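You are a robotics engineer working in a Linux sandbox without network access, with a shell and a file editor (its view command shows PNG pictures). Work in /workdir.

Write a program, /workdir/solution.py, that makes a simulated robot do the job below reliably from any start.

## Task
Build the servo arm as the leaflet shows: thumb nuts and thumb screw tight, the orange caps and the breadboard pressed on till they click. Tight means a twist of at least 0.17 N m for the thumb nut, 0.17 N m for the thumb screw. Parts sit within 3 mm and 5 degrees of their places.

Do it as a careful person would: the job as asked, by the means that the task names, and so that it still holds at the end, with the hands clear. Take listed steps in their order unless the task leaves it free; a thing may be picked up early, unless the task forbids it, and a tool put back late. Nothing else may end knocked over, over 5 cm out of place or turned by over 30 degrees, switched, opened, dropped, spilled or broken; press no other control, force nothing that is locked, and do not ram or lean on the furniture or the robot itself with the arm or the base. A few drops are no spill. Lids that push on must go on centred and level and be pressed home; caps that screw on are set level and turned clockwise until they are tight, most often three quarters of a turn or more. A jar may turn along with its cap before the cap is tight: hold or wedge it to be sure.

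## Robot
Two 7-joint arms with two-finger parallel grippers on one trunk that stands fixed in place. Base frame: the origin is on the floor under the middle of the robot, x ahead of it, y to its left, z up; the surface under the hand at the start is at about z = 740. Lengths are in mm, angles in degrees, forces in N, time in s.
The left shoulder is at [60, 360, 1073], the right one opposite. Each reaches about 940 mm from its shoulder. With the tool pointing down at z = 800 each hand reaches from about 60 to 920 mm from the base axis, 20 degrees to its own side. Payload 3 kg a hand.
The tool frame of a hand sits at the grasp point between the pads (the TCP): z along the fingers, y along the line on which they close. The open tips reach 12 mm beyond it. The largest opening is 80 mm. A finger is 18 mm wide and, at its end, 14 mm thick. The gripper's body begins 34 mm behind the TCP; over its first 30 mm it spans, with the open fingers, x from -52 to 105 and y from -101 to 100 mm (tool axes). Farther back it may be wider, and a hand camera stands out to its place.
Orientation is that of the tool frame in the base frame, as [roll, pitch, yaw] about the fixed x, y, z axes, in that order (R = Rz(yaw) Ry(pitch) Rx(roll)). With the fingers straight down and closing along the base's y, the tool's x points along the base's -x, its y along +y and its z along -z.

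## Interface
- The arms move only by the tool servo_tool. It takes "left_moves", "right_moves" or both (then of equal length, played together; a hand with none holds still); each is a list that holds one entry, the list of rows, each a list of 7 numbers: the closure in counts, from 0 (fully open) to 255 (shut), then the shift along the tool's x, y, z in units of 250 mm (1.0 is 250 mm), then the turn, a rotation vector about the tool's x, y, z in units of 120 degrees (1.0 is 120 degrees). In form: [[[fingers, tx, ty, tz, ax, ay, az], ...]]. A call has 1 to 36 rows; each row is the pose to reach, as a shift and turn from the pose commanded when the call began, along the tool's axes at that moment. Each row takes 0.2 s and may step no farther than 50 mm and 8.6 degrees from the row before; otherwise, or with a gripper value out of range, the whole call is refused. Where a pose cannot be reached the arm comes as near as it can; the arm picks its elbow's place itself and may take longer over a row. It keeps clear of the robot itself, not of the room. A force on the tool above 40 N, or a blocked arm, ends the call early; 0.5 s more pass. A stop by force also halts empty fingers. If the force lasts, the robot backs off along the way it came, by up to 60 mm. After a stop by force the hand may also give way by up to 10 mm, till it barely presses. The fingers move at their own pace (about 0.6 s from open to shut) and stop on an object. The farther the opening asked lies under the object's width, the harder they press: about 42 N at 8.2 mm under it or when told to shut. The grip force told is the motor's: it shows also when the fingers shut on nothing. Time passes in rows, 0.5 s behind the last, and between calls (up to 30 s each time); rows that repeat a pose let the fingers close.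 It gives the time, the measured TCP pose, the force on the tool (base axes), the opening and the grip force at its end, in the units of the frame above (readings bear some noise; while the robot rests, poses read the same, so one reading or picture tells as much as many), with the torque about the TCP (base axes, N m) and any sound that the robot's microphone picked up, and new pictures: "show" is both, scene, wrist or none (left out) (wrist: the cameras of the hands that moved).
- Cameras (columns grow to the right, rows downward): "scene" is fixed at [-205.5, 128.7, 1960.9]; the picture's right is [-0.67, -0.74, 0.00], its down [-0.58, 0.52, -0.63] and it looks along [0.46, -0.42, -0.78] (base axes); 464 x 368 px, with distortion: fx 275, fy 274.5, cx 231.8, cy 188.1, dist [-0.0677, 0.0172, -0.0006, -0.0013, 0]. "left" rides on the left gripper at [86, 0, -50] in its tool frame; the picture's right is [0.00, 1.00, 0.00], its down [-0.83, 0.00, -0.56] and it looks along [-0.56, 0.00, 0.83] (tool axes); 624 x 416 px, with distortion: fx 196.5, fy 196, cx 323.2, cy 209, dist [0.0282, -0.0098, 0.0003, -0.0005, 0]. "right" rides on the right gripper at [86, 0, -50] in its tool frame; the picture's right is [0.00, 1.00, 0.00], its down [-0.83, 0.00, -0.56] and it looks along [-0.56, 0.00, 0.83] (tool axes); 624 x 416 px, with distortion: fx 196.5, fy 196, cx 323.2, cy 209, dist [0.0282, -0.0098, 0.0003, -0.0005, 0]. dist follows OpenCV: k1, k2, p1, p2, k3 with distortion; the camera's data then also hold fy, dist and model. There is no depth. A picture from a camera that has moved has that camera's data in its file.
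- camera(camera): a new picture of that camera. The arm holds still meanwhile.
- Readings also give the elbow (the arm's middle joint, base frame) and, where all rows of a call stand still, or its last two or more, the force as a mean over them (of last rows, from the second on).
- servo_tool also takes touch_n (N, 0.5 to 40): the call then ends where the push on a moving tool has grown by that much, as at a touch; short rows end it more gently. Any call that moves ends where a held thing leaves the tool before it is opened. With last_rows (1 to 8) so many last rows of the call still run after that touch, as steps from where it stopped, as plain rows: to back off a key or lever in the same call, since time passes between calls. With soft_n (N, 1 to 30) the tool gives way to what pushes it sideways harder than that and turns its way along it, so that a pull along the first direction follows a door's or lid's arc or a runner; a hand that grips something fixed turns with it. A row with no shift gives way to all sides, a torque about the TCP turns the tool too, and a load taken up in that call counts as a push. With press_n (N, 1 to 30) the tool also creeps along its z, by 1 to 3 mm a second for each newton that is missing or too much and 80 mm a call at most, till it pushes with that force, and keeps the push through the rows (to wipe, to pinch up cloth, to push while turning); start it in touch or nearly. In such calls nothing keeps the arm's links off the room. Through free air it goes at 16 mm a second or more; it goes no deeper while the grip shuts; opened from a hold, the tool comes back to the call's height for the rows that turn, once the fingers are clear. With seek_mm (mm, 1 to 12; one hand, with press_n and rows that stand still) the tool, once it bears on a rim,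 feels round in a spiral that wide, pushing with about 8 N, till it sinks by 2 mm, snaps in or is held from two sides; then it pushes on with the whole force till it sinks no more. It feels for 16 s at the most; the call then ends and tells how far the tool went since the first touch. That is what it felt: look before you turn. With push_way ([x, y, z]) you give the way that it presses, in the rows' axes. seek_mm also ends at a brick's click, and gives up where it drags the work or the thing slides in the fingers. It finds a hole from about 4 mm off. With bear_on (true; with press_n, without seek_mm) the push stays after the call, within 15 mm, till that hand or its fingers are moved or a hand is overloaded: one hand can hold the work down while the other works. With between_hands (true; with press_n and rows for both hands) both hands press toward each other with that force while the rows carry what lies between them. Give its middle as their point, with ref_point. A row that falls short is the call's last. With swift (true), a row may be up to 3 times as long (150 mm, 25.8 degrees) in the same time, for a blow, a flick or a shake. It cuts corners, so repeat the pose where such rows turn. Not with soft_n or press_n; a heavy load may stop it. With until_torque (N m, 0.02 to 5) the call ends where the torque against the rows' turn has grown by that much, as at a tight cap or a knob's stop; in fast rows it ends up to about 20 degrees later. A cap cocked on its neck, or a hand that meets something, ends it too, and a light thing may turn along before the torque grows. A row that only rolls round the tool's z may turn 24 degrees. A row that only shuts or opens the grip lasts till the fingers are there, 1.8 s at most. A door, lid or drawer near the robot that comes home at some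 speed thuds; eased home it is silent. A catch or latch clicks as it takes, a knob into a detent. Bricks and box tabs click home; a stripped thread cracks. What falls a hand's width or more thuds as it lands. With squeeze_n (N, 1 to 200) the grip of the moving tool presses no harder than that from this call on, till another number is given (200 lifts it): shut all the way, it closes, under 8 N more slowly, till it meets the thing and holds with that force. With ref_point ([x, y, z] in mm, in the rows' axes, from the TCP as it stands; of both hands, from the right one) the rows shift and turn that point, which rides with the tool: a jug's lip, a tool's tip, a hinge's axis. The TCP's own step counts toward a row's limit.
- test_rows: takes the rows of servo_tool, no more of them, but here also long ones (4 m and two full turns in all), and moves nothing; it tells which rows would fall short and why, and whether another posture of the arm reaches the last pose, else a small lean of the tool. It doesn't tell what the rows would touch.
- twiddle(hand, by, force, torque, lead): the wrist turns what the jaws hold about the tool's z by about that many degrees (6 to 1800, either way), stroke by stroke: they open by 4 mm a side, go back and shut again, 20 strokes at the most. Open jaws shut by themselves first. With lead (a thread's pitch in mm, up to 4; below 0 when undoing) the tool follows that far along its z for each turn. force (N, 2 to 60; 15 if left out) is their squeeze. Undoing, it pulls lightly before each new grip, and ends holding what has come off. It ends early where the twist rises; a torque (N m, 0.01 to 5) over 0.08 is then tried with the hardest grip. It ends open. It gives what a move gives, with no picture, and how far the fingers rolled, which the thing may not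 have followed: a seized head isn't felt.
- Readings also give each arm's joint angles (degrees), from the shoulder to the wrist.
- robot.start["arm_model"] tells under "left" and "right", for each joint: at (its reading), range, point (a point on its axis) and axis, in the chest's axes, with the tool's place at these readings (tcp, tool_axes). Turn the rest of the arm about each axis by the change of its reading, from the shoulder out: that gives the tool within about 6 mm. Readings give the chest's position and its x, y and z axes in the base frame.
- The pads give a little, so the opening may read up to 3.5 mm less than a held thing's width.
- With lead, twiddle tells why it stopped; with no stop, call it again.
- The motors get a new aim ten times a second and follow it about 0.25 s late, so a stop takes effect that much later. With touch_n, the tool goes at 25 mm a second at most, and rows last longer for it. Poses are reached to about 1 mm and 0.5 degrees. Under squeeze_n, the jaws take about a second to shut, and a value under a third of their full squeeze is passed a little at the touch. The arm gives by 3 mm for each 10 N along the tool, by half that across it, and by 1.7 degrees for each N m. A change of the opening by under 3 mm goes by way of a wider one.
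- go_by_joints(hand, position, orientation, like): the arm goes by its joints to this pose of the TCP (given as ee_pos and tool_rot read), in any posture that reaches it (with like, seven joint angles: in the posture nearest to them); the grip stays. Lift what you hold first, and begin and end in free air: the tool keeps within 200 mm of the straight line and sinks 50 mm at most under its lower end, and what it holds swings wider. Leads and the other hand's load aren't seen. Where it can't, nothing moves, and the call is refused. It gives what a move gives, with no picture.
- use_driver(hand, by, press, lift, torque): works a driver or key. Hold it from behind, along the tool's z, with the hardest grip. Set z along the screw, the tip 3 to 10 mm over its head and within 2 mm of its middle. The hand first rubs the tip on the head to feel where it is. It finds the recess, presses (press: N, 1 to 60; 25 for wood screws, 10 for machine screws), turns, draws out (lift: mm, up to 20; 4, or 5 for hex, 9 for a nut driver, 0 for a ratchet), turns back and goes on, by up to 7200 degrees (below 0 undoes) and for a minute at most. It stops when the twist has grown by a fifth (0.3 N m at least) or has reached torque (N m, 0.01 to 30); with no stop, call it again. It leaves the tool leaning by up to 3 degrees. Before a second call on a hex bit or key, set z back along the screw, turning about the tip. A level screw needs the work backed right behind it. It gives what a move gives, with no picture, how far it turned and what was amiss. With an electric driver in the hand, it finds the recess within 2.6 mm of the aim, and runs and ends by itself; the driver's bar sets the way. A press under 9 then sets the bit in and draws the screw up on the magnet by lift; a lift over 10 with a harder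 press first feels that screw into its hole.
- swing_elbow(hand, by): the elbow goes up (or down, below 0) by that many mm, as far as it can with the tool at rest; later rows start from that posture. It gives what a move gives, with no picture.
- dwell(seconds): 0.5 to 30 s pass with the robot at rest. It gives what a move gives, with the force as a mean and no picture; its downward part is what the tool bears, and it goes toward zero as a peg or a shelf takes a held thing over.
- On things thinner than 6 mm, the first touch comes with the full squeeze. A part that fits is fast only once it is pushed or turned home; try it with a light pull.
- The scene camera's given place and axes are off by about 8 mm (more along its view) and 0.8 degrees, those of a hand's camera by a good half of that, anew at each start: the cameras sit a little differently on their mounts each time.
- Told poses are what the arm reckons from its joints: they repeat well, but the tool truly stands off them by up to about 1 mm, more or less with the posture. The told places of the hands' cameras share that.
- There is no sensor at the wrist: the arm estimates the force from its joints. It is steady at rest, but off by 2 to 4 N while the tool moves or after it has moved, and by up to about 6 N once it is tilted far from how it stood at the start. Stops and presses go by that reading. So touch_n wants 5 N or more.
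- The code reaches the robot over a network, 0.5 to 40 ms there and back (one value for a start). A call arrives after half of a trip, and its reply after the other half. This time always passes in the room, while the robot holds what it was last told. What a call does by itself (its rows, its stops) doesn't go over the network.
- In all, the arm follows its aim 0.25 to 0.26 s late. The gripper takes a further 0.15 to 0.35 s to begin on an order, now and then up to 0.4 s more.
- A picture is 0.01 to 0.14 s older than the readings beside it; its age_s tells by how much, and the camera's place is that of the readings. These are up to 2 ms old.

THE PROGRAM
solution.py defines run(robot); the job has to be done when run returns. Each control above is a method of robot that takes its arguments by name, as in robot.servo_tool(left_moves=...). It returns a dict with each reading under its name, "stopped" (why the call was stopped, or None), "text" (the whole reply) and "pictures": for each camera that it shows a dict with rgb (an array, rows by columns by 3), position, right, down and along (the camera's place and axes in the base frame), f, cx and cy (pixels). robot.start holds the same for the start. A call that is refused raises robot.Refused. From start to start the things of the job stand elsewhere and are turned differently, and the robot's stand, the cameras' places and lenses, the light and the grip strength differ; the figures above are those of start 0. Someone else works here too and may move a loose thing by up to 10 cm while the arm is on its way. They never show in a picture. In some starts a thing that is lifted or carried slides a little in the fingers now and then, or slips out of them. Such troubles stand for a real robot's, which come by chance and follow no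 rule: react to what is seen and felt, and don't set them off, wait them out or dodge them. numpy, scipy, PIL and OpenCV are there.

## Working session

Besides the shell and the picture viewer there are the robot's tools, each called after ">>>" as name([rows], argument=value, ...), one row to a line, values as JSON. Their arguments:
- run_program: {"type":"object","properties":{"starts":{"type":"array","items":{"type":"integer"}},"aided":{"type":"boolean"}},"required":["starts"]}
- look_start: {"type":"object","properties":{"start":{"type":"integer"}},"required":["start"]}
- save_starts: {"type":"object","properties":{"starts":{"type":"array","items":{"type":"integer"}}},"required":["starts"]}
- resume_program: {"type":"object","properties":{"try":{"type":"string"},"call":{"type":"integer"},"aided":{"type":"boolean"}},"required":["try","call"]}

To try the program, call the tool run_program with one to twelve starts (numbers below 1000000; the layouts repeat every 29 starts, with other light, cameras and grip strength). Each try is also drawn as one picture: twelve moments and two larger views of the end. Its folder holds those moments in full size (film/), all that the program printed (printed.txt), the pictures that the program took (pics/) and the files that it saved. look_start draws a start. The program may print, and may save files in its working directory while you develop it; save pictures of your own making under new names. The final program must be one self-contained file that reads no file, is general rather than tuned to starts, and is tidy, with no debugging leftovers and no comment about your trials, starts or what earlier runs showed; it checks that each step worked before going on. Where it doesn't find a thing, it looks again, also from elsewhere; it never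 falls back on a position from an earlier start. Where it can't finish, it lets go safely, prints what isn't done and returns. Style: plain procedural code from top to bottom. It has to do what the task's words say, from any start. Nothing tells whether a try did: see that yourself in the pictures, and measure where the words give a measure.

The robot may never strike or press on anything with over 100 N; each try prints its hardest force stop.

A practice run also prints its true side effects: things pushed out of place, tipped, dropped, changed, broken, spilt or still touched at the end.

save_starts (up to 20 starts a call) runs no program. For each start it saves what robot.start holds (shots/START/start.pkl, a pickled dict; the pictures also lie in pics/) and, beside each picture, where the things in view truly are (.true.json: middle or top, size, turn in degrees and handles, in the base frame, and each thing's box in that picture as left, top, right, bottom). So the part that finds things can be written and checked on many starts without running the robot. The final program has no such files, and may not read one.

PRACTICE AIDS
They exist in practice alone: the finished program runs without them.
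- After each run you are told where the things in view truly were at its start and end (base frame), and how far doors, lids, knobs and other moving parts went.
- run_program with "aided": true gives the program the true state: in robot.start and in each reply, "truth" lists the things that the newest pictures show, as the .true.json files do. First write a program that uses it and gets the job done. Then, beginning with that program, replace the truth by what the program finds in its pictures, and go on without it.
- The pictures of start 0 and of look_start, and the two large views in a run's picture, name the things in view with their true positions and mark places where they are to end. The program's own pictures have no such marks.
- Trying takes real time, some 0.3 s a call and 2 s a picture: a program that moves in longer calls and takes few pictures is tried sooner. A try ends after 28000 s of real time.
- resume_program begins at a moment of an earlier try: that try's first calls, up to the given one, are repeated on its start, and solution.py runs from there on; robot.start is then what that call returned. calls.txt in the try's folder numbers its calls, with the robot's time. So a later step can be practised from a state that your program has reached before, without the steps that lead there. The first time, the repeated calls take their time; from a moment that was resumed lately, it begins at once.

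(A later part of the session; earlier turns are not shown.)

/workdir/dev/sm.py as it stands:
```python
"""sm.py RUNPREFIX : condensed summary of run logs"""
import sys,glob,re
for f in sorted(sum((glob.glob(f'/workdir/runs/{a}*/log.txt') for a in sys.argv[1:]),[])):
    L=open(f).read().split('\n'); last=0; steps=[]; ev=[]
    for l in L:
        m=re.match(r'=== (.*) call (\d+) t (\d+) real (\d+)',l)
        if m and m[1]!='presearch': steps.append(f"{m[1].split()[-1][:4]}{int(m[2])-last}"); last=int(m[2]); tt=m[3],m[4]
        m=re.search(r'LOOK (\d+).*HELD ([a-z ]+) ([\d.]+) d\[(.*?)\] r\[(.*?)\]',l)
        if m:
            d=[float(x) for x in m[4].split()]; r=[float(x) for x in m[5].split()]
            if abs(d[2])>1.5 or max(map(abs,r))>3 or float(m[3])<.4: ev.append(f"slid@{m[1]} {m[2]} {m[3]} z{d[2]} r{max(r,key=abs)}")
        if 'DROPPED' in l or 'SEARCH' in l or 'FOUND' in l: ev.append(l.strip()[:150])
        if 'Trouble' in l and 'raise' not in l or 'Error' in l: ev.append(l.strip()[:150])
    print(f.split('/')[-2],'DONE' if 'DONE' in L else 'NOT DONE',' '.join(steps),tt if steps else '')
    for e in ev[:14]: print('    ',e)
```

>>> run_program(starts=[9,10,11,13,14,15,16,18], aided=true)

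```text
start 9: the program ran to its end; ended at 1409 s after 910 calls; force stops 0; side effects: none; picture: runs/026_start9/film.png
truly, at the start (base frame, mm): fibreboard arm base middle [790.0, -25.0, 778.0], turned -90.0 degrees; counterweight middle [762.0, 201.0, 759.0], turned -90.0 degrees; spacer sleeve middle [620.0, 197.0, 761.0], turned -90.0 degrees; counterweight middle [848.0, 205.0, 759.0], turned -90.0 degrees; spacer sleeve middle [688.0, 250.0, 761.0], turned -90.0 degrees; black servo mount middle [690.0, 60.0, 759.0], turned -90.0 degrees; pan servo middle [689.0, 175.0, 771.0], turned -98.0 degrees; silver servo clamp middle [690.0, -80.0, 761.0], turned -90.0 degrees; glide post middle [765.0, 267.0, 775.0], turned -90.0 degrees; servo horn middle [620.0, -183.0, 757.0], turned -70.0 degrees; arm boom middle [620.0, -44.0, 772.0], turned -90.0 degrees; claw servo middle [687.0, -185.0, 764.0], turned -80.0 degrees; left claw finger middle [828.0, -270.0, 756.0], turned -90.0 degrees; right claw finger middle [767.0, -270.0, 756.0], turned -90.0 degrees; claw cover middle [695.0, -303.0, 759.0], turned -90.0 degrees; thumb nut middle [618.0, 90.0, 756.0], turned -90.0 degrees
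truly, at the end (base frame, mm): fibreboard arm base middle [769.0, -21.0, 778.0], turned -91.0 degrees; counterweight middle [771.0, 103.0, 768.0], turned -91.0 degrees; spacer sleeve middle [770.0, 41.0, 770.0], turned -105.0 degrees; counterweight middle [771.0, 103.0, 788.0], turned -106.0 degrees; spacer sleeve middle [768.0, -43.0, 770.0], turned -116.0 degrees; black servo mount middle [769.0, -1.0, 784.0], turned -91.0 degrees; pan servo middle [769.0, -1.0, 783.0], turned -92.0 degrees; silver servo clamp middle [769.0, -2.0, 791.0], turned -91.0 degrees; glide post middle [767.0, -133.0, 784.0], turned -91.0 degrees; servo horn middle [768.0, -11.0, 807.0], turned -90.0 degrees; arm boom middle [768.0, -81.0, 826.0], turned -90.0 degrees; claw servo middle [761.0, -111.0, 815.0], turned -90.0 degrees; left claw finger middle [780.0, -168.0, 830.0], turned -90.0 degrees; right claw finger middle [755.0, -168.0, 830.0], turned -90.0 degrees; claw cover middle [768.0, -134.0, 831.0], turned -90.0 degrees; thumb nut middle [770.0, 41.0, 801.0], turned 4.0 degrees

start 10: the program ran to its end; ended at 1145 s after 747 calls; force stops 0; side effects: none; picture: runs/026_start10/film.png
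truly, at the start (base frame, mm): fibreboard arm base middle [790.0, -25.0, 778.0], turned -90.0 degrees; counterweight middle [762.0, 201.0, 759.0], turned -90.0 degrees; spacer sleeve middle [620.0, 197.0, 761.0], turned -90.0 degrees; counterweight middle [848.0, 205.0, 759.0], turned -90.0 degrees; spacer sleeve middle [688.0, 250.0, 761.0], turned -90.0 degrees; black servo mount middle [690.0, 60.0, 759.0], turned -90.0 degrees; pan servo middle [689.0, 175.0, 771.0], turned -98.0 degrees; silver servo clamp middle [690.0, -80.0, 761.0], turned -90.0 degrees; glide post middle [765.0, 267.0, 775.0], turned -90.0 degrees; servo horn middle [620.0, -183.0, 757.0], turned -70.0 degrees; arm boom middle [620.0, -44.0, 772.0], turned -90.0 degrees; claw servo middle [687.0, -185.0, 764.0], turned -80.0 degrees; left claw finger middle [828.0, -270.0, 756.0], turned -90.0 degrees; right claw finger middle [767.0, -270.0, 756.0], turned -90.0 degrees; claw cover middle [695.0, -303.0, 759.0], turned -90.0 degrees; thumb nut middle [618.0, 90.0, 756.0], turned -90.0 degrees
truly, at the end (base frame, mm): fibreboard arm base middle [769.0, -23.0, 778.0], turned -91.0 degrees; counterweight middle [770.0, 103.0, 768.0], turned -91.0 degrees; spacer sleeve middle [769.0, 39.0, 770.0], turned -106.0 degrees; counterweight middle [770.0, 103.0, 788.0], turned -105.0 degrees; spacer sleeve middle [769.0, -45.0, 770.0], turned -105.0 degrees; black servo mount middle [769.0, -3.0, 784.0], turned -91.0 degrees; pan servo middle [769.0, -3.0, 783.0], turned -91.0 degrees; silver servo clamp middle [769.0, -3.0, 791.0], turned -91.0 degrees; glide post middle [767.0, -135.0, 784.0], turned -121.0 degrees; servo horn middle [768.0, -13.0, 807.0], turned -91.0 degrees; arm boom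 middle [768.0, -83.0, 826.0], turned -91.0 degrees; claw servo middle [762.0, -113.0, 815.0], turned -91.0 degrees; left claw finger middle [781.0, -170.0, 830.0], turned -89.0 degrees; right claw finger middle [756.0, -170.0, 830.0], turned -88.0 degrees; claw cover middle [767.0, -135.0, 831.0], turned -90.0 degrees; thumb nut middle [769.0, 39.0, 801.0], turned 8.0 degrees

start 11: the program ran to its end; ended at 1191 s after 752 calls; force stops 0; side effects: none; picture: runs/026_start11/film.png
truly, at the start (base frame, mm): fibreboard arm base middle [790.0, -25.0, 778.0], turned -90.0 degrees; counterweight middle [762.0, 201.0, 759.0], turned -90.0 degrees; spacer sleeve middle [620.0, 197.0, 761.0], turned -90.0 degrees; counterweight middle [848.0, 205.0, 759.0], turned -90.0 degrees; spacer sleeve middle [688.0, 250.0, 761.0], turned -90.0 degrees; black servo mount middle [690.0, 60.0, 759.0], turned -90.0 degrees; pan servo middle [689.0, 175.0, 771.0], turned -98.0 degrees; silver servo clamp middle [690.0, -80.0, 761.0], turned -90.0 degrees; glide post middle [765.0, 267.0, 775.0], turned -90.0 degrees; servo horn middle [620.0, -183.0, 757.0], turned -70.0 degrees; arm boom middle [620.0, -44.0, 772.0], turned -90.0 degrees; claw servo middle [687.0, -185.0, 764.0], turned -80.0 degrees; left claw finger middle [828.0, -270.0, 756.0], turned -90.0 degrees; right claw finger middle [767.0, -270.0, 756.0], turned -90.0 degrees; claw cover middle [695.0, -303.0, 759.0], turned -90.0 degrees; thumb nut middle [618.0, 90.0, 756.0], turned -90.0 degrees
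truly, at the end (base frame, mm): fibreboard arm base middle [768.0, -21.0, 778.0], turned -90.0 degrees; counterweight middle [769.0, 105.0, 768.0], turned -90.0 degrees; spacer sleeve middle [769.0, 41.0, 770.0], turned -110.0 degrees; counterweight middle [769.0, 104.0, 788.0], turned -105.0 degrees; spacer sleeve middle [768.0, -43.0, 770.0], turned -106.0 degrees; black servo mount middle [768.0, 0.0, 784.0], turned -91.0 degrees; pan servo middle [769.0, -1.0, 783.0], turned -92.0 degrees; silver servo clamp middle [769.0, -1.0, 791.0], turned -91.0 degrees; glide post middle [767.0, -133.0, 784.0], turned -126.0 degrees; servo horn middle [768.0, -11.0, 807.0], turned -92.0 degrees; arm boom middle [768.0, -80.0, 826.0], turned -90.0 degrees; claw servo middle [762.0, -111.0, 815.0], turned -90.0 degrees; left claw finger middle [781.0, -167.0, 830.0], turned -88.0 degrees; right claw finger middle [756.0, -167.0, 830.0], turned -89.0 degrees; claw cover middle [767.0, -133.0, 831.0], turned -90.0 degrees; thumb nut middle [769.0, 41.0, 801.0], turned 1.0 degrees

start 13: the program ran to its end; ended at 1370 s after 877 calls; force stops 0; side effects: none; picture: runs/026_start13/film.png
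truly, at the start (base frame, mm): fibreboard arm base middle [790.0, -25.0, 778.0], turned -90.0 degrees; counterweight middle [762.0, 201.0, 759.0], turned -90.0 degrees; spacer sleeve middle [620.0, 197.0, 761.0], turned -90.0 degrees; counterweight middle [848.0, 205.0, 759.0], turned -90.0 degrees; spacer sleeve middle [688.0, 250.0, 761.0], turned -90.0 degrees; black servo mount middle [690.0, 60.0, 759.0], turned -90.0 degrees; pan servo middle [689.0, 175.0, 771.0], turned -98.0 degrees; silver servo clamp middle [690.0, -80.0, 761.0], turned -90.0 degrees; glide post middle [765.0, 267.0, 775.0], turned -90.0 degrees; servo horn middle [620.0, -183.0, 757.0], turned -70.0 degrees; arm boom middle [620.0, -44.0, 772.0], turned -90.0 degrees; claw servo middle [687.0, -185.0, 764.0], turned -80.0 degrees; left claw finger middle [828.0, -270.0, 756.0], turned -90.0 degrees; right claw finger middle [767.0, -270.0, 756.0], turned -90.0 degrees; claw cover middle [695.0, -303.0, 759.0], turned -90.0 degrees; thumb nut middle [618.0, 90.0, 756.0], turned -90.0 degrees
truly, at the end (base frame, mm): fibreboard arm base middle [775.0, -22.0, 778.0], turned -89.0 degrees; counterweight middle [771.0, 103.0, 768.0], turned -88.0 degrees; spacer sleeve middle [773.0, 40.0, 770.0], turned -107.0 degrees; counterweight middle [772.0, 102.0, 788.0], turned -103.0 degrees; spacer sleeve middle [776.0, -44.0, 770.0], turned -103.0 degrees; black servo mount middle [775.0, -1.0, 784.0], turned -89.0 degrees; pan servo middle [774.0, -1.0, 783.0], turned -89.0 degrees; silver servo clamp middle [775.0, -2.0, 791.0], turned -88.0 degrees; glide post middle [777.0, -134.0, 784.0], turned -88.0 degrees; servo horn middle [774.0, -12.0, 807.0], turned -89.0 degrees; arm boom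 middle [776.0, -80.0, 826.0], turned -88.0 degrees; claw servo middle [770.0, -111.0, 815.0], turned -88.0 degrees; left claw finger middle [791.0, -167.0, 830.0], turned -89.0 degrees; right claw finger middle [765.0, -168.0, 830.0], turned -89.0 degrees; claw cover middle [777.0, -133.0, 831.0], turned -89.0 degrees; thumb nut middle [773.0, 40.0, 801.0], turned 22.0 degrees

start 14: the program ran to its end; ended at 802 s after 648 calls; force stops 0; side effects: none; picture: runs/026_start14/film.png
truly, at the start (base frame, mm): fibreboard arm base middle [790.0, -25.0, 778.0], turned -90.0 degrees; counterweight middle [762.0, 201.0, 759.0], turned -90.0 degrees; spacer sleeve middle [620.0, 197.0, 761.0], turned -90.0 degrees; counterweight middle [848.0, 205.0, 759.0], turned -90.0 degrees; spacer sleeve middle [688.0, 250.0, 761.0], turned -90.0 degrees; black servo mount middle [690.0, 60.0, 759.0], turned -90.0 degrees; pan servo middle [689.0, 175.0, 771.0], turned -98.0 degrees; silver servo clamp middle [690.0, -80.0, 761.0], turned -90.0 degrees; glide post middle [765.0, 267.0, 775.0], turned -90.0 degrees; servo horn middle [620.0, -183.0, 757.0], turned -70.0 degrees; arm boom middle [620.0, -44.0, 772.0], turned -90.0 degrees; claw servo middle [687.0, -185.0, 764.0], turned -80.0 degrees; left claw finger middle [828.0, -270.0, 756.0], turned -90.0 degrees; right claw finger middle [767.0, -270.0, 756.0], turned -90.0 degrees; claw cover middle [695.0, -303.0, 759.0], turned -90.0 degrees; thumb nut middle [618.0, 90.0, 756.0], turned -90.0 degrees
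truly, at the end (base frame, mm): fibreboard arm base middle [769.0, -20.0, 778.0], turned -91.0 degrees; counterweight middle [772.0, 105.0, 768.0], turned -91.0 degrees; spacer sleeve middle [771.0, 42.0, 770.0], turned -106.0 degrees; counterweight middle [771.0, 105.0, 788.0], turned -105.0 degrees; spacer sleeve middle [769.0, -42.0, 770.0], turned -106.0 degrees; black servo mount middle [770.0, 1.0, 784.0], turned -91.0 degrees; pan servo middle [771.0, 1.0, 783.0], turned -91.0 degrees; silver servo clamp middle [692.0, -82.0, 761.0], turned -90.0 degrees; glide post middle [768.0, -132.0, 784.0], turned -90.0 degrees; servo horn middle [620.0, -183.0, 757.0], turned -70.0 degrees; arm boom middle [620.0, -44.0, 772.0], turned -90.0 degrees; claw servo middle [687.0, -185.0, 764.0], turned -80.0 degrees; left claw finger middle [828.0, -270.0, 756.0], turned -90.0 degrees; right claw finger middle [767.0, -270.0, 756.0], turned -90.0 degrees; claw cover middle [695.0, -303.0, 759.0], turned -90.0 degrees; thumb nut middle [618.0, 90.0, 756.0], turned -90.0 degrees
Traceback (most recent call last):
  File "/workdir/dev/hs.py", line 101, in steps
    K[0]=k; C.carry_out(STEPS[k]); ckpt(STEPS[k]['kind'],k=k+1); rel()
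            ~~~~~~~~~~~^^^^^^^^^^
  File "/workdir/dev/core.py", line 1208, in carry_out
    raise Trouble('cannot get the ' + step['kind'] + ' to its place')
core.Trouble: cannot get the clamp to its place

start 15: the program ran to its end; ended at 544 s after 318 calls; force stops 0; side effects: none; picture: runs/026_start15/film.png
truly, at the start (base frame, mm): fibreboard arm base middle [790.0, -25.0, 778.0], turned -90.0 degrees; counterweight middle [762.0, 201.0, 759.0], turned -90.0 degrees; spacer sleeve middle [620.0, 197.0, 761.0], turned -90.0 degrees; counterweight middle [848.0, 205.0, 759.0], turned -90.0 degrees; spacer sleeve middle [688.0, 250.0, 761.0], turned -90.0 degrees; black servo mount middle [690.0, 60.0, 759.0], turned -90.0 degrees; pan servo middle [689.0, 175.0, 771.0], turned -98.0 degrees; silver servo clamp middle [690.0, -80.0, 761.0], turned -90.0 degrees; glide post middle [765.0, 267.0, 775.0], turned -90.0 degrees; servo horn middle [620.0, -183.0, 757.0], turned -70.0 degrees; arm boom middle [620.0, -44.0, 772.0], turned -90.0 degrees; claw servo middle [687.0, -185.0, 764.0], turned -80.0 degrees; left claw finger middle [828.0, -270.0, 756.0], turned -90.0 degrees; right claw finger middle [767.0, -270.0, 756.0], turned -90.0 degrees; claw cover middle [695.0, -303.0, 759.0], turned -90.0 degrees; thumb nut middle [618.0, 90.0, 756.0], turned -90.0 degrees
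truly, at the end (base frame, mm): fibreboard arm base middle [769.0, -21.0, 778.0], turned -91.0 degrees; counterweight middle [772.0, 105.0, 768.0], turned -90.0 degrees; spacer sleeve middle [770.0, 41.0, 770.0], turned -108.0 degrees; counterweight middle [772.0, 104.0, 788.0], turned -104.0 degrees; spacer sleeve middle [768.0, -43.0, 770.0], turned -106.0 degrees; black servo mount middle [769.0, -1.0, 784.0], turned -91.0 degrees; pan servo middle [769.0, -1.0, 783.0], turned -91.0 degrees; silver servo clamp middle [769.0, -2.0, 791.0], turned -91.0 degrees; glide post middle [767.0, -133.0, 784.0], turned -89.0 degrees; servo horn middle [620.0, -183.0, 757.0], turned -70.0 degrees; arm boom middle [620.0, -44.0, 772.0], turned -90.0 degrees; claw servo middle [687.0, -185.0, 764.0], turned -80.0 degrees; left claw finger middle [828.0, -270.0, 756.0], turned -90.0 degrees; right claw finger middle [767.0, -270.0, 756.0], turned -90.0 degrees; claw cover middle [695.0, -303.0, 759.0], turned -90.0 degrees; thumb nut middle [771.0, 41.0, 801.0], turned -4.0 degrees
Traceback (most recent call last):
  File "/workdir/dev/hs.py", line 101, in steps
    K[0]=k; C.carry_out(STEPS[k]); ckpt(STEPS[k]['kind'],k=k+1); rel()
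            ~~~~~~~~~~~^^^^^^^^^^
  File "/workdir/dev/core.py", line 1204, in carry_out
    if try_step(step):
       ~~~~~~~~^^^^^^
  File "/workdir/dev/core.py", line 1187, in try_step
    if not direct or not insert(part, step, yaw_of(goal) - yaw_of(seat(step, host))):
                         ~~~~~~^^^^^^^^^^^^^^^^^^^^^^^^^^^^^^^^^^^^^^^^^^^^^^^^^^^^^
  File "/workdir/dev/core.py", line 1150, in insert
    tighten(part, pose(*carry(seat(step, host), np.array([0, 0, GRASPS[kind][2] + TIP + 0.5])), yaw), sweep)
    ~~~~~~~^^^^^^^^^^^^^^^^^^^^^^^^^^^^^^^^^^^^^^^^^^^^^^^^^^^^^^^^^^^^^^^^^^^^^^^^^^^^^^^^^^^^^^^^^^^^^^^^^
  File "/workdir/dev/core.py", line 1108, in tighten
    raise Trouble('the ' + kind + ' does not get tight')
core.Trouble: the thumb nut does not get tight

start 16: the program ran to its end; ended at 1050 s after 657 calls; force stops 0; side effects: none; picture: runs/026_start16/film.png
truly, at the start (base frame, mm): fibreboard arm base middle [790.0, -25.0, 778.0], turned -90.0 degrees; counterweight middle [762.0, 201.0, 759.0], turned -90.0 degrees; spacer sleeve middle [620.0, 197.0, 761.0], turned -90.0 degrees; counterweight middle [848.0, 205.0, 759.0], turned -90.0 degrees; spacer sleeve middle [688.0, 250.0, 761.0], turned -90.0 degrees; black servo mount middle [690.0, 60.0, 759.0], turned -90.0 degrees; pan servo middle [689.0, 175.0, 771.0], turned -98.0 degrees; silver servo clamp middle [690.0, -80.0, 761.0], turned -90.0 degrees; glide post middle [765.0, 267.0, 775.0], turned -90.0 degrees; servo horn middle [620.0, -183.0, 757.0], turned -70.0 degrees; arm boom middle [620.0, -44.0, 772.0], turned -90.0 degrees; claw servo middle [687.0, -185.0, 764.0], turned -80.0 degrees; left claw finger middle [828.0, -270.0, 756.0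], turned -90.0 degrees; right claw finger middle [767.0, -270.0, 756.0], turned -90.0 degrees; claw cover middle [695.0, -303.0, 759.0], turned -90.0 degrees; thumb nut middle [618.0, 90.0, 756.0], turned -90.0 degrees
truly, at the end (base frame, mm): fibreboard arm base middle [769.0, -21.0, 778.0], turned -91.0 degrees; counterweight middle [769.0, 103.0, 768.0], turned -90.0 degrees; spacer sleeve middle [769.0, 41.0, 770.0], turned -108.0 degrees; counterweight middle [770.0, 103.0, 788.0], turned -105.0 degrees; spacer sleeve middle [769.0, -44.0, 770.0], turned -106.0 degrees; black servo mount middle [770.0, -1.0, 784.0], turned -91.0 degrees; pan servo middle [769.0, -1.0, 783.0], turned -91.0 degrees; silver servo clamp middle [769.0, -2.0, 791.0], turned -90.0 degrees; glide post middle [768.0, -134.0, 784.0], turned -121.0 degrees; servo horn middle [769.0, -11.0, 807.0], turned -91.0 degrees; arm boom middle [768.0, -80.0, 826.0], turned -91.0 degrees; claw servo middle [762.0, -111.0, 815.0], turned -91.0 degrees; left claw finger middle [780.0, -167.0, 830.0], turned -89.0 degrees; right claw finger middle [756.0, -167.0, 830.0], turned -88.0 degrees; claw cover middle [767.0, -132.0, 831.0], turned -91.0 degrees; thumb nut middle [769.0, 41.0, 801.0], turned 9.0 degrees

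start 18: the program ran to its end; ended at 1124 s after 739 calls; force stops 0; side effects: none; picture: runs/026_start18/film.png
truly, at the start (base frame, mm): fibreboard arm base middle [790.0, -25.0, 778.0], turned -90.0 degrees; counterweight middle [762.0, 201.0, 759.0], turned -90.0 degrees; spacer sleeve middle [620.0, 197.0, 761.0], turned -90.0 degrees; counterweight middle [848.0, 205.0, 759.0], turned -90.0 degrees; spacer sleeve middle [688.0, 250.0, 761.0], turned -90.0 degrees; black servo mount middle [690.0, 60.0, 759.0], turned -90.0 degrees; pan servo middle [689.0, 175.0, 771.0], turned -98.0 degrees; silver servo clamp middle [690.0, -80.0, 761.0], turned -90.0 degrees; glide post middle [765.0, 267.0, 775.0], turned -90.0 degrees; servo horn middle [620.0, -183.0, 757.0], turned -70.0 degrees; arm boom middle [620.0, -44.0, 772.0], turned -90.0 degrees; claw servo middle [687.0, -185.0, 764.0], turned -80.0 degrees; left claw finger middle [828.0, -270.0, 756.0], turned -90.0 degrees; right claw finger middle [767.0, -270.0, 756.0], turned -90.0 degrees; claw cover middle [695.0, -303.0, 759.0], turned -90.0 degrees; thumb nut middle [618.0, 90.0, 756.0], turned -90.0 degrees
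truly, at the end (base frame, mm): fibreboard arm base middle [768.0, -20.0, 778.0], turned -91.0 degrees; counterweight middle [770.0, 105.0, 768.0], turned -91.0 degrees; spacer sleeve middle [769.0, 42.0, 770.0], turned -106.0 degrees; counterweight middle [770.0, 104.0, 788.0], turned -106.0 degrees; spacer sleeve middle [768.0, -42.0, 770.0], turned -106.0 degrees; black servo mount middle [768.0, 0.0, 784.0], turned -91.0 degrees; pan servo middle [769.0, 0.0, 783.0], turned -91.0 degrees; silver servo clamp middle [769.0, 0.0, 791.0], turned -91.0 degrees; glide post middle [767.0, -132.0, 784.0], turned -90.0 degrees; servo horn middle [768.0, -10.0, 807.0], turned -91.0 degrees; arm boom middle [767.0, -79.0, 826.0], turned -90.0 degrees; claw servo middle [762.0, -109.0, 815.0], turned -90.0 degrees; left claw finger middle [779.0, -166.0, 830.0], turned -91.0 degrees; right claw finger middle [754.0, -166.0, 830.0], turned -90.0 degrees; claw cover middle [767.0, -133.0, 831.0], turned -90.0 degrees; thumb nut middle [769.0, 42.0, 801.0], turned 1.0 degrees
```

```bash
cd /workdir; python3 dev/sm.py 026 | cut -c1-230
```

```text
026_start10 DONE surv28 base10 coun21 coun21 slee23 slee23 post45 moun27 serv19 clam81 nut56 nut75 horn22 boom41 scre49 serv23 fing20 fing22 cove24 cap26 cap22 brea21 ('1076', '2033')
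     slid@666 cap 0.57 z1.7 r-0.1
026_start11 DONE surv28 base10 coun25 coun21 slee19 slee23 post77 moun27 serv24 clam21 nut60 nut113 horn25 boom35 scre59 serv21 fing18 fing22 cove22 cap23 cap23 brea22 ('1136', '2010')
     DROPPED glide post 138 hand at [765.5 265.4 865.5] rows 4 to [765.7 266.2 865.4] t 222.2
     SEARCH glide post 138 missing ['glide post']
     FOUND [('glide post', '[767.5 266.8 749.3]', 0, ['T-glide[0.5 -0.2 0.8]0'])] missing []
     DROPPED thumb nut 350 hand at [729.0 9.4 851.1] rows 8 to [768.6 -42.0 849.4] t 556.2
     SEARCH thumb nut 350 missing ['thumb nut']
     FOUND [('thumb nut', '[652.1 104.9 749.5]', 0, ['T-thumb[-116.9 62.9 -44.5]0'])] missing []
     slid@662 cap 0.50 z1.7 r0.2
026_start13 DONE surv28 base10 coun23 coun19 slee20 slee23 post41 moun27 serv20 clam51 nut47 nut72 horn31 boom46 scre82 serv23 fing23 fing24 cove19 cap114 cap85 brea27 ('1338', '2965')
     slid@639 cap 0.50 z8.5 r-0.1
     slid@689 cap 0.57 z8.7 r0.1
     slid@702 cap 0.37 z0.0 r-0.0
     slid@712 cap 0.31 z0.0 r0.0
     DROPPED cap 752 hand at [619.6 -301.6 888.8] rows 7 to [620.6 -300.7 888.7] t 1192.2
     SEARCH cap 752 missing ['cap']
     FOUND [('cap', '[620.5 -301.3 748.1]', 0, [])] missing []
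     slid@794 cap 0.34 z0.0 r0.0
     slid@796 cap 0.50 z8.9 r-0.0
     slid@811 cap 0.37 z0.0 r-0.0
     slid@817 cap 0.34 z0.0 r0.0
026_start14 NOT DONE surv28 base11 coun20 coun57 slee22 slee19 post39 moun26 serv19 ('362', '516')
     SEARCH counterweight 63 missing []
     FOUND [('counterweight', '[827.2 281.5 749.8]', 0, ['T-count[0.2 0.5 1.3]0'])] missing []
     slid@265 clamp 0.84 z-0.1 r-3.6
     core.Trouble: cannot get the clamp to its place
026_start15 NOT DONE surv28 base13 coun27 coun22 slee18 slee23 post42 moun24 serv23 clam33 ('372', '551')
     core.Trouble: the thumb nut does not get tight
026_start16 DONE surv28 base13 coun26 coun19 slee22 slee23 post35 moun23 serv24 clam20 nut49 nut67 horn25 boom41 scre63 serv25 fing22 fing19 cove21 cap21 cap24 brea25 ('1016', '1900')
     slid@367 horn 0.50 z0.0 r-3.5
026_start18 DONE surv56 base15 coun23 coun27 slee23 slee24 post43 moun24 serv22 clam25 nut54 nut72 horn32 boom44 scre54 serv23 fing22 fing23 cove22 cap18 cap45 brea26 ('1091', '2072')
     slid@638 cap 0.36 z-0.0 r-0.0
     slid@657 cap 0.48 z8.2 r-0.0
     slid@674 cap 0.39 z-0.0 r0.0
     slid@681 cap 0.58 z-7.4 r0.1
026_start9 DONE surv28 base13 coun22 coun23 slee20 slee62 post40 moun25 serv19 clam78 nut49 nut108 horn28 boom37 scre64 serv32 fing18 fing24 cove24 cap20 cap69 brea59 ('1333', '2325')
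     DROPPED sleeve 118 hand at [685.8 249.0 855.9] rows 5 to [687.7 249.3 855.4] t 188.7
     SEARCH sleeve 118 missing ['sleeve']
     FOUND [('sleeve', '[688.2 249.0 749.1]', 0, ['T-sleev[-0.8 0.0 0.1]0'])] missing []
     slid@162 sleeve 0.84 z-1.8 r0.2
     DROPPED clamp 262 hand at [689.9 -79.6 847.7] rows 4 to [689.8 -80.0 848.3] t 399.0
     SEARCH clamp 262 missing ['clamp']
     FOUND [('clamp', '[691.0 -81.3 757.7]', 88, ['T-clamp[-0.0 0.7 0.7]0'])] missing []
     DROPPED thumb nut 390 hand at [621.7 145.1 848.8] rows 5 to [621.9 146.3 848.7] t 611.7
     SEARCH thumb nut 390 missing ['thumb nut']
     FOUND [('thumb nut', '[623.1 144.6 749.6]', 0, ['T-thumb[-146.9 102.6 -44.4]0'])] missing []
     slid@747 cap 0.51 z8.6 r0.1
     slid@761 cap 0.37 z0.0 r0.0
     slid@793 cap 0.39 z0.0 r-0.0
     slid@795 cap 0.52 z1.6 r-0.1
```

```bash
cd /workdir; awk '/=== pan servo/{f=1} f' runs/026_start14/log.txt | grep -vE ' (insert|pick) +[lr] n1' | cut -c1-250 | sed -e 's/count:[0-9]*; //g; s/the commanded pose is now the measured one//' | head -48
```

```text
=== pan servo call 241 t 362 real 516
  REL base [769.1 -19.8 749.4] -91.1 mount [-20.2 -0.5 32.9 0.2]; counte [-125.0 0.4 9.0 -0.0]; pan se [-20.5 -0.4 11.9 0.3]; glide  [112.0 0.3 9.0 0.0]; sleeve [-62.3 -0.5 9.0 -0.0]; sleeve [22.0 -0.2 9.0 0.0]; counte [-125.1 -0.2 29.0 0.0]
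  242 move      l n5 [768.8 1.2 939.7] y-91 e[0.1 0.3 -0.7] 0.1 F[-2.0 1.1 -0.4] Tz0.03 w27.3/0.1 t364 1.1s 
  243 move      l n12 [560.0 430.0 939.7] y0 e[0.2 0.1 0.1] 0.2 F[-0.9 -0.6 -0.8] Tz-0.07 w27.3/0.1 t367 1.9s 
  244 move      r n12 [690.3 -79.3 900.7] y90 e[-0.7 -2.3 0.8] 0.2 F[0.4 -0.7 -0.7] Tz0.10 w80.0/0.0 t370 2.7s 
  245 move      r n4 [690.3 -79.3 823.1] y90 e[-0.9 0.9 -0.8] 0.5 F[0.4 -1.8 -0.5] Tz0.18 w80.0/0.1 t372 0.9s 
  LOOK 246 dz-0.05 mat749.7 base:80; SUB clamp 0.94 d[-1.4 0.3 -0.2]; mount:76; pan s:67; glide:87; sleev:72; T-clamp[0.0 -0.8 0.7]-0 2.0s
  247 move      r n5 [690.0 -80.8 801.0] y90 e[-0.1 -0.4 -0.7] 0.2 F[1.2 -0.6 0.1] Tz0.01 w43.8/0.0 t375 1.1s 
  248 move      r n5 [690.0 -80.8 776.0] y90 e[-0.4 0.6 -0.1] 0.5 F[0.1 -0.7 -0.2] Tz0.04 w43.8/0.1 t376 1.0s {'touch_n': 10}
  249 move      r n2 [690.0 -80.8 773.0] y90 e[0.5 -0.3 0.7] 0.2 F[0.1 -1.0 -0.2] Tz0.11 w43.8/0.2 t377 0.6s 
  251 pick      r n4 [690.0 -81.1 772.6] y90 e[0.0 0.0 0.0] 0.4 F[1.1 -0.7 -0.2] Tz0.02 w35.1/24.4 t380 1.3s 
  252 move      r n4 [690.0 -81.1 847.3] y90 e[-0.3 0.1 0.5] 0.1 F[0.6 -0.9 -2.2] Tz0.07 w35.1/24.8 t381 1.4s 
  253 move      r n4 [769.9 -0.5 847.3] y89 e[1.1 -0.2 0.8] 0.3 F[0.0 -1.9 -1.1] Tz-0.01 w35.1/24.2 t382 1.4s 
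  LOOK 254 dz0.08 mat749.8 SUB base 0.98 d[-0.0 -0.1 0.0]; HELD clamp 0.84 d[0.1 -0.0 -0.1] r[0.0 0.1 0.0]; mount:75; T-base[0.4 -0.2 0.5]-0; T-clamp[-0.3 -1.0 0.7]-0 1.8s
  255 move      r n3 [769.7 -0.6 825.5] y89 e[-0.6 0.2 0.3] 0.3 F[-0.6 0.2 -0.9] Tz0.01 w35.1/23.9 t384 1.2s 
  LOOK 256 dz0.06 mat749.8 SUB base 0.95 d[0.0 -0.2 0.0]; HELD clamp 0.85 d[0.1 0.0 -0.1] r[0.0 -0.1 -0.0]; mount:76; T-base[0.1 -0.2 0.5]-0; T-clamp[0.1 -0.1 0.5]-0 3.2s
  257 move      r n2 [769.5 -0.8 819.6] y89 e[0.4 -0.2 0.1] 0.4 F[-0.4 -1.0 0.1] Tz0.10 w35.1/23.8 t386 1.5s 
  261 move      r n5 [769.3 -0.7 814.6] y89 e[0.3 -0.4 0.3] 0.0 F[1.0 -0.5 -0.9] Tz0.19 w35.1/23.6 t390 2.3s 
    ! 262 servo_tool stopped in row 4 (right hand): TOUCH
  262 move      r n4 [769.6 -1.1 802.0] y89 e[0.4 0.2 6.2] 0.3 F[0.2 -1.2 -0.3] Tz0.06 w35.1/24.2 t391 3.5s {'touch_n': 10}
  263 move      r n2 [770.0 -0.9 823.6] y89 e[0.0 0.4 0.5] 0.0 F[-0.1 0.3 -2.2] Tz0.04 w35.1/24.3 t392 1.5s 
  264 move      r n1 [769.5 -0.8 825.6] y89 e[0.5 -0.1 0.3] 0.1 F[0.5 -0.6 -1.4] Tz0.04 w35.1/24.2 t393 0.8s 
  LOOK 265 dz0.02 mat749.8 SUB base 0.94 d[-0.1 0.1 -0.0]; HELD clamp 0.84 d[0.9 -0.0 -0.1] r[0.0 -3.6 0.0]; mount:68; T-base[0.3 -0.1 0.5]-0; T-clamp[-0.0 0.1 0.6]0 tilt3 1.8s
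  266 move      r n2 [769.6 -0.6 819.6] y89 e[-0.1 0.0 -0.0] 0.3 F[-0.5 -1.1 -1.0] Tz0.00 w35.1/24.2 t395 1.3s 
  267 move      r n4 [769.5 -0.6 814.6] y89 e[0.4 0.1 0.1] 0.0 F[-0.7 -1.3 0.0] Tz-0.09 w35.1/24.0 t396 1.1s 
    ! 268 servo_tool stopped in row 4 (right hand): TOUCH
  268 move      r n4 [769.9 -0.5 802.0] y89 e[0.5 -0.1 6.9] 0.3 F[-0.3 -1.0 0.1] Tz-0.10 w35.1/24.0 t397 2.4s {'touch_n': 10}
  269 move      r n2 [770.4 -0.6 823.6] y89 e[-0.1 0.1 0.5] 0.0 F[-0.3 -0.7 -2.6] Tz-0.16 w35.1/23.7 t398 1.3s 
  270 move      r n1 [769.6 -0.6 825.6] y89 e[-0.1 -0.5 -0.2] 0.1 F[0.4 -0.1 -1.0] Tz-0.12 w35.1/23.9 t399 0.7s 
  LOOK 271 dz0.01 mat749.9 SUB base 0.97 d[-0.1 0.0 0.0]; HELD clamp 0.89 d[0.4 0.0 0.1] r[0.1 -1.9 0.0]; mount:65; T-base[0.3 0.0 0.5]-0; T-clamp[0.6 0.6 0.4]0 tilt2 1.8s
  272 move      r n2 [769.6 -0.4 819.6] y89 e[0.2 0.9 -0.2] 0.3 F[0.2 -0.4 -0.9] Tz0.05 w35.1/23.6 t401 1.2s 
  274 move      r n5 [769.9 -0.3 814.6] y89 e[0.0 -0.1 -0.7] 0.1 F[-0.7 -0.5 -1.0] Tz0.09 w35.1/23.8 t403 1.4s 
    ! 275 servo_tool stopped in row 4 (right hand): TOUCH
  275 move      r n4 [769.9 -0.4 802.0] y89 e[0.4 0.0 7.0] 0.2 F[-1.1 -1.7 0.8] Tz0.08 w35.1/24.5 t404 2.9s {'touch_n': 10}
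  276 move      r n2 [770.3 -0.4 823.6] y89 e[-0.1 0.0 -0.9] 0.0 F[1.2 -1.4 -1.9] Tz0.10 w35.1/24.6 t405 1.4s 
  277 move      r n1 [769.6 -0.4 825.6] y89 e[0.4 -0.0 1.3] 0.1 F[0.7 -1.2 -2.0] Tz0.03 w35.1/23.9 t406 0.9s 
  LOOK 278 dz0.11 mat750.0 SUB base 0.98 d[-0.0 -0.1 -0.0]; HELD clamp 0.92 d[0.0 -0.0 0.0] r[0.0 -0.5 -0.1]; mount:75; T-base[0.2 0.0 0.6]-0; T-clamp[-0.1 -0.0 0.6]-0 1.9s
  279 move      r n2 [769.5 -0.3 819.7] y89 e[0.2 -0.1 -0.1] 0.3 F[0.7 -0.9 -0.8] Tz0.13 w35.1/23.8 t408 1.2s 
  280 move      r n4 [769.7 -0.4 814.7] y89 e[-0.2 0.3 -0.3] 0.0 F[0.3 -1.0 0.1] Tz0.08 w35.1/24.1 t409 1.3s 
    ! 281 servo_tool stopped in row 4 (right hand): TOUCH
  281 move      r n4 [769.5 -0.1 802.1] y89 e[0.8 0.4 6.6] 0.3 F[0.5 -0.7 0.8] Tz0.01 w35.1/24.0 t410 2.5s {'touch_n': 10}
  282 move      r n2 [770.3 0.3 823.7] y89 e[-0.1 -0.4 -0.3] 0.1 F[0.0 -0.4 -1.5] Tz-0.04 w35.1/23.7 t411 1.2s 
  283 move      r n1 [770.2 -0.1 840.7] y89 e[0.1 0.0 0.1] 0.0 F[-0.6 -0.2 -1.6] Tz0.10 w35.1/23.9 t412 0.8s 
  284 move      r n4 [690.0 -81.1 840.7] y90 e[-0.8 0.6 0.3] 0.2 F[1.0 -0.1 -0.9] Tz0.07 w35.1/24.2 t413 1.4s 
  285 move      r n3 [690.0 -81.1 794.7] y90 e[0.6 0.3 0.5] 0.3 F[0.3 -0.2 -0.7] Tz0.00 w35.1/23.7 t414 1.1s 
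  286 move      r n9 [690.0 -81.1 772.2] y90 e[0.6 -0.5 -0.0] 0.2 F[-0.9 -0.1 2.2] Tz0.04 w35.1/24.2 t417 2.4s {'touch_n': 8}
  287 let_go    r n3 [690.6 -81.6 772.2] y90 e[-0.2 -0.1 -0.6] 0.0 F[0.1 -1.3 0.2] Tz0.04 w44.1/0.1 t418 1.0s 
  288 move      r n6 [690.4 -81.7 811.6] y90 e[0.3 -0.2 -0.1] 0.0 F[-0.5 -1.4 -1.6] Tz-0.01 w44.1/0.0 t420 1.5s 
```

```bash
cd /workdir; awk '/=== clamp/{f=1} f' runs/026_start15/log.txt | grep -vE ' (insert|pick) +[lr] n1' | cut -c1-200 | sed -e 's/count:[0-9]*; //g; s/the commanded pose is now the measured one//' | sed -n '12,60p'
```

```text
  265 move      l n5 [617.2 89.4 849.3] y-75 e[0.2 0.5 -0.5] 0.1 F[-0.8 3.1 0.4] Tz-0.20 w23.6/33.1 t393 2.2s 
  266 move      l n16 [770.0 42.0 849.3] y50 e[-0.4 -0.3 -0.1] 0.6 F[0.9 3.4 -2.6] Tz0.06 w23.6/32.8 t396 6.2s 
  LOOK 267 dz-0.19 mat749.4 SUB base 0.96 d[-0.0 -0.2 0.0]; clamp:89; mount:63; pan s:87; HELD thumb nut 0.89 d[-0.0 -0.0 0.0] r[-0.1 0.1 0.0]; T-base[-0.4 0.1 0.3]-0; T-thumb[-0.2
  268 move      l n3 [769.8 42.1 827.1] y50 e[0.1 -0.1 0.1] 0.2 F[0.6 3.1 -3.1] Tz-0.31 w23.6/32.4 t399 1.5s 
  LOOK 269 dz0.08 mat749.4 SUB base 0.95 d[-0.1 -0.1 0.0]; clamp:90; mount:79; pan s:82; HELD thumb nut 0.86 d[-0.0 0.0 -0.0] r[-0.0 0.1 0.0]; T-base[-0.5 0.2 0.4]-0; T-thumb[-1.0 
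  270 move      l n2 [769.8 42.2 821.2] y50 e[0.5 -0.1 -0.0] 0.2 F[0.0 2.5 -1.2] Tz-0.21 w23.6/32.9 t401 2.4s 
  273 move      l n5 [769.5 42.4 816.2] y50 e[0.3 0.0 1.6] 0.0 F[-1.3 4.0 1.8] Tz-0.18 w23.6/32.4 t404 5.1s 
  274 move      l n1 [769.8 42.4 816.4] y50 e[0.0 0.0 1.4] 0.0 F[-2.8 5.5 4.2] Tz-0.14 w23.6/33.1 t405 2.8s {'touch_n': 10}
  275 thread_ca l n16 [769.8 42.4 817.1] y170 e[-0.3 -0.3 -0.1] 0.3 F[-1.5 2.1 2.8] Tz-0.07 w23.6/33.0 t408 16.0s 
  276 move      l n3 [769.5 42.1 822.0] y170 e[0.0 0.0 -4.9] 0.1 F[0.3 1.3 -7.2] Tz-0.07 w23.6/33.2 t409 3.5s 
  277 tighten   l n11 [769.5 42.1 817.8] y50 e[0.1 0.8 2.2] 0.6 F[0.9 3.0 -2.7] Tz-0.13 w32.5/0.1 t413 5.0s 
  278 move      l n2 [769.8 42.2 812.9] y50 e[0.0 -0.1 -0.1] 0.5 F[1.8 1.5 -3.9] Tz-0.12 w32.5/0.1 t414 0.9s 
  279 twist_ris l n11 [769.8 42.1 812.1] y170 e[0.3 -0.3 0.2] 0.4 F[1.1 3.7 -3.1] Tz-0.25 w23.7/33.1 t417 14.4s {'until_torque': 0.2}
  280 twist_ris l n12 [770.1 41.8 813.0] y50 e[0.1 -0.4 0.4] 0.5 F[0.9 3.2 -1.5] Tz-0.10 w32.7/0.1 t420 4.9s 
  281 twist_ris l n11 [770.2 41.4 812.7] y170 e[-0.5 0.5 -0.1] 0.4 F[0.9 3.1 0.2] Tz-0.14 w23.7/32.9 t423 16.3s {'until_torque': 0.2}
  282 twist_ris l n12 [769.7 41.9 813.3] y50 e[-0.5 0.4 -1.6] 0.5 F[0.6 1.0 -1.2] Tz-0.20 w32.7/0.1 t426 4.6s 
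  283 twist_ris l n11 [769.2 42.3 811.0] y170 e[0.7 -0.3 0.8] 0.5 F[-0.1 4.0 -2.0] Tz-0.18 w23.7/33.4 t429 13.8s {'until_torque': 0.2}
  284 twist_ris l n12 [769.9 42.0 812.5] y50 e[-0.8 -0.5 -0.7] 0.4 F[-0.9 3.5 -2.8] Tz-0.22 w32.7/0.0 t433 3.7s 
  285 twist_ris l n11 [769.1 41.5 811.1] y171 e[0.5 0.4 1.0] 0.4 F[-1.0 2.6 1.0] Tz-0.20 w23.6/32.8 t436 11.8s {'until_torque': 0.2}
  286 twist_ris l n12 [769.6 41.9 812.8] y51 e[-0.1 -0.5 -0.3] 0.6 F[1.1 2.8 -0.5] Tz-0.25 w32.5/0.1 t439 4.7s 
  287 twist_ris l n11 [769.5 41.4 811.8] y171 e[0.5 0.5 0.6] 0.7 F[0.9 2.5 -3.2] Tz-0.14 w23.6/33.3 t442 14.1s {'until_torque': 0.2}
  288 twist_ris l n12 [770.0 41.9 813.1] y51 e[-0.4 -0.4 -0.3] 0.6 F[-0.5 2.6 -1.9] Tz-0.38 w32.5/0.0 t446 5.4s 
  289 twist_ris l n11 [769.6 41.5 812.1] y172 e[0.1 0.4 -0.2] 0.5 F[-1.0 3.9 -0.6] Tz-0.13 w23.6/33.2 t449 16.0s {'until_torque': 0.2}
  290 twist_ris l n12 [769.7 41.9 812.6] y52 e[0.2 -0.1 0.5] 0.5 F[-0.5 3.6 -1.1] Tz-0.06 w32.5/0.0 t452 4.0s 
  291 twist_ris l n11 [769.9 41.8 812.4] y172 e[-0.1 -0.0 -0.0] 0.5 F[-2.1 5.9 -0.1] Tz-0.18 w23.6/33.1 t456 17.1s {'until_torque': 0.2}
  292 twist_ris l n12 [769.8 41.8 813.1] y52 e[0.0 -0.3 -0.2] 0.4 F[-0.3 0.6 -1.9] Tz-0.18 w32.5/0.0 t459 5.3s 
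  293 twist_ris l n11 [769.8 41.5 812.2] y173 e[0.1 0.6 0.4] 0.4 F[0.9 3.0 0.0] Tz-0.19 w23.6/33.0 t462 18.8s {'until_torque': 0.2}
  294 twist_ris l n12 [769.9 42.1 813.3] y53 e[-0.3 -1.0 -0.7] 0.7 F[1.8 3.4 -1.9] Tz-0.24 w32.5/0.1 t465 5.9s 
  295 twist_ris l n11 [769.6 41.1 811.9] y173 e[0.4 0.7 0.4] 0.5 F[1.4 2.9 -2.1] Tz-0.33 w23.7/33.2 t469 15.4s {'until_torque': 0.2}
  296 twist_ris l n12 [770.0 41.8 813.0] y53 e[-1.1 -0.6 -0.8] 0.5 F[-1.6 4.2 -1.2] Tz-0.25 w32.5/0.0 t473 6.0s 
  297 twist_ris l n11 [768.9 41.2 811.5] y174 e[0.9 0.4 0.8] 0.4 F[0.4 4.7 -2.7] Tz-0.11 w23.8/32.7 t478 17.0s {'until_torque': 0.2}
  298 twist_ris l n12 [769.8 41.6 813.0] y54 e[0.6 0.8 -0.6] 0.3 F[1.0 6.0 -1.8] Tz-0.26 w32.9/0.0 t481 5.1s 
  299 twist_ris l n11 [770.4 42.4 811.7] y174 e[-0.3 -0.9 0.6] 0.6 F[2.1 4.3 0.0] Tz-0.25 w23.8/32.9 t484 11.9s {'until_torque': 0.2}
  300 twist_ris l n12 [770.1 41.5 813.0] y54 e[-0.2 0.7 -0.4] 0.6 F[0.8 2.8 -3.3] Tz-0.08 w32.9/0.1 t488 5.6s 
  301 twist_ris l n11 [769.9 42.2 811.9] y174 e[-0.3 -0.7 0.2] 0.5 F[3.3 0.2 -1.0] Tz-0.24 w24.0/33.2 t492 13.2s {'until_torque': 0.2}
  302 twist_ris l n12 [769.6 41.5 812.8] y54 e[0.2 0.5 -0.8] 0.6 F[2.0 2.3 -2.1] Tz-0.20 w32.9/0.0 t495 7.0s 
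  303 twist_ris l n11 [769.8 42.0 811.3] y175 e[-0.9 -0.4 1.0] 0.6 F[-0.8 0.5 -0.7] Tz0.01 w24.0/33.2 t499 12.2s {'until_torque': 0.2}
  304 twist_ris l n12 [768.9 41.6 813.0] y55 e[0.4 0.4 -0.4] 0.5 F[-1.4 4.3 -3.5] Tz-0.21 w33.0/0.0 t502 4.6s 
  305 twist_ris l n11 [769.3 42.0 811.9] y175 e[-0.1 -0.6 0.4] 0.7 F[-0.4 0.7 -1.4] Tz-0.14 w24.1/32.6 t506 12.5s {'until_torque': 0.2}
  306 twist_ris l n12 [769.2 41.4 813.0] y55 e[0.7 -0.1 0.0] 0.6 F[0.3 3.2 -1.7] Tz-0.30 w33.0/0.1 t510 5.2s 
    ! 307 servo_tool stopped in row 10 (left hand): the torque grew by the amount asked; 
  307 twist_ris l n11 [769.9 41.3 812.3] y176 e[-0.1 -0.3 0.2] 73.9 F[-0.3 3.7 1.5] Tz-0.01 w23.6/33.1 t513 9.0s {'until_torque': 0.2}
  308 twist_ris l n8 [769.8 41.0 813.0] y56 e[0.2 -0.1 0.2] 0.3 F[-2.1 2.9 0.6] Tz-0.35 w32.5/0.1 t516 4.3s 
  309 twist_ris l n11 [770.0 40.9 813.1] y16 e[-0.1 0.2 0.3] 0.6 F[1.4 1.0 -1.5] Tz-0.37 w23.6/33.0 t519 9.4s {'until_torque': 0.27}
  310 twist_ris l n3 [769.9 41.1 813.5] y56 e[-0.2 -0.2 -0.6] 0.6 F[-1.4 2.3 -2.9] Tz-0.18 w32.5/0.1 t521 2.6s 
  311 twist_ris l n11 [769.7 40.9 812.2] y176 e[-0.5 -0.0 0.7] 0.6 F[-3.8 3.9 0.5] Tz-0.22 w24.1/32.8 t524 6.6s {'until_torque': 0.2}
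  312 twist_ris l n12 [769.2 40.9 813.6] y56 e[1.3 -0.2 -0.3] 0.7 F[1.6 1.7 -0.3] Tz-0.14 w33.1/0.0 t527 3.6s 
  313 twist_ris l n11 [770.5 40.7 812.6] y177 e[-0.3 -0.3 0.3] 0.6 F[4.0 -0.8 -1.7] Tz-0.15 w24.1/33.2 t531 6.7s {'until_torque': 0.2}
  314 twist_ris l n12 [770.2 40.4 813.6] y57 e[-0.2 0.3 -0.2] 0.4 F[0.9 0.8 -1.6] Tz-0.13 w33.1/0.1 t535 6.6s 
```

```bash
cd /workdir; ls dev | tr '\n' ' '; echo; grep -l twiddle runs/*/calls.txt | tr '\n' ' '; grep -h -i 'twiddle' runs/*/log.txt runs/*/printed.txt 2>/dev/null | cut -c1-420 | head -8; for s in 9 10 11 13 14 15 16 18; do echo $s $(grep -E ' pick +l n4' runs/026_start$s/log.txt | grep -oE 'w[0-9.]+/[0-9.]+' | head -2 | tr '\n' ' ') $(grep -E ' pick +r n4' runs/026_start$s/log.txt | grep -oE 'w[0-9.]+/[0-9.]+' | head -2| tr '\n' ' '); done
```

```text
__pycache__ ba.py cal.py ckpt core.py dry.py dv.py fake.py g6.py geo.py gfit.pkl gfit.py gmodels.py go.sh hs.py mk.sh mv.py ov.py plantest.py relook.py sm.py src tr.py v6.py 
runs/017_start0/calls.txt runs/018_start0/calls.txt runs/019_start0/calls.txt     ! 255 twiddle fingers rolled: 360.0 | strokes: 4
twiddle 255 [0.30 0.11 5.14 -0.31 -0.15 0.19] F [-1.0, 0.0, 0.0] T [0.12, -0.17, -0.02] w 37.8 0.1 t 413.2 real 104
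    ! 257 twiddle fingers rolled: 360.0 | strokes: 4
twiddle 257 [0.00 -0.11 4.67 -0.04 -0.00 -0.53] F [-0.7, -0.3, -0.3] T [0.08, -0.2, -0.09] w 37.8 0.0 t 444.9 real 161
    ! 259 twiddle fingers rolled: 360.0 | strokes: 4
twiddle 259 [-0.69 -0.09 4.02 0.26 0.27 -0.77] F [-1.4, -0.4, -0.9] T [0.14, -0.32, -0.07] w 37.8 0.0 t 475.6 real 226
    ! 261 twiddle fingers rolled: 1050.0 | strokes: 7
twiddle 261 [-0.30 -0.25 -0.89 0.13 -0.27 -150.72] F [-0.9, 0.6, -0.9] T [0.06, -0.29, -0.05] w 37.8 0.1 t 541.7 real 141
9 w55.8/30.1 w53.8/31.0 w5.5/31.2 w15.2/31.5
10 w55.8/41.2 w54.0/41.8 w5.4/41.5 w15.1/40.7
11 w55.8/44.2 w54.0/44.4 w5.4/43.7 w15.0/43.8
13 w55.8/24.8 w54.0/25.0 w5.5/25.1 w15.2/24.9
14 w55.7/24.0 w55.7/24.3 w5.5/24.2 w15.4/23.9
15 w55.8/32.7 w54.0/32.4 w5.4/33.0 w15.1/32.8
16 w55.8/35.3 w54.1/35.2 w5.4/35.1 w15.2/34.8
18 w55.7/40.7 w54.1/40.9 w5.4/40.4 w15.0/41.2
```

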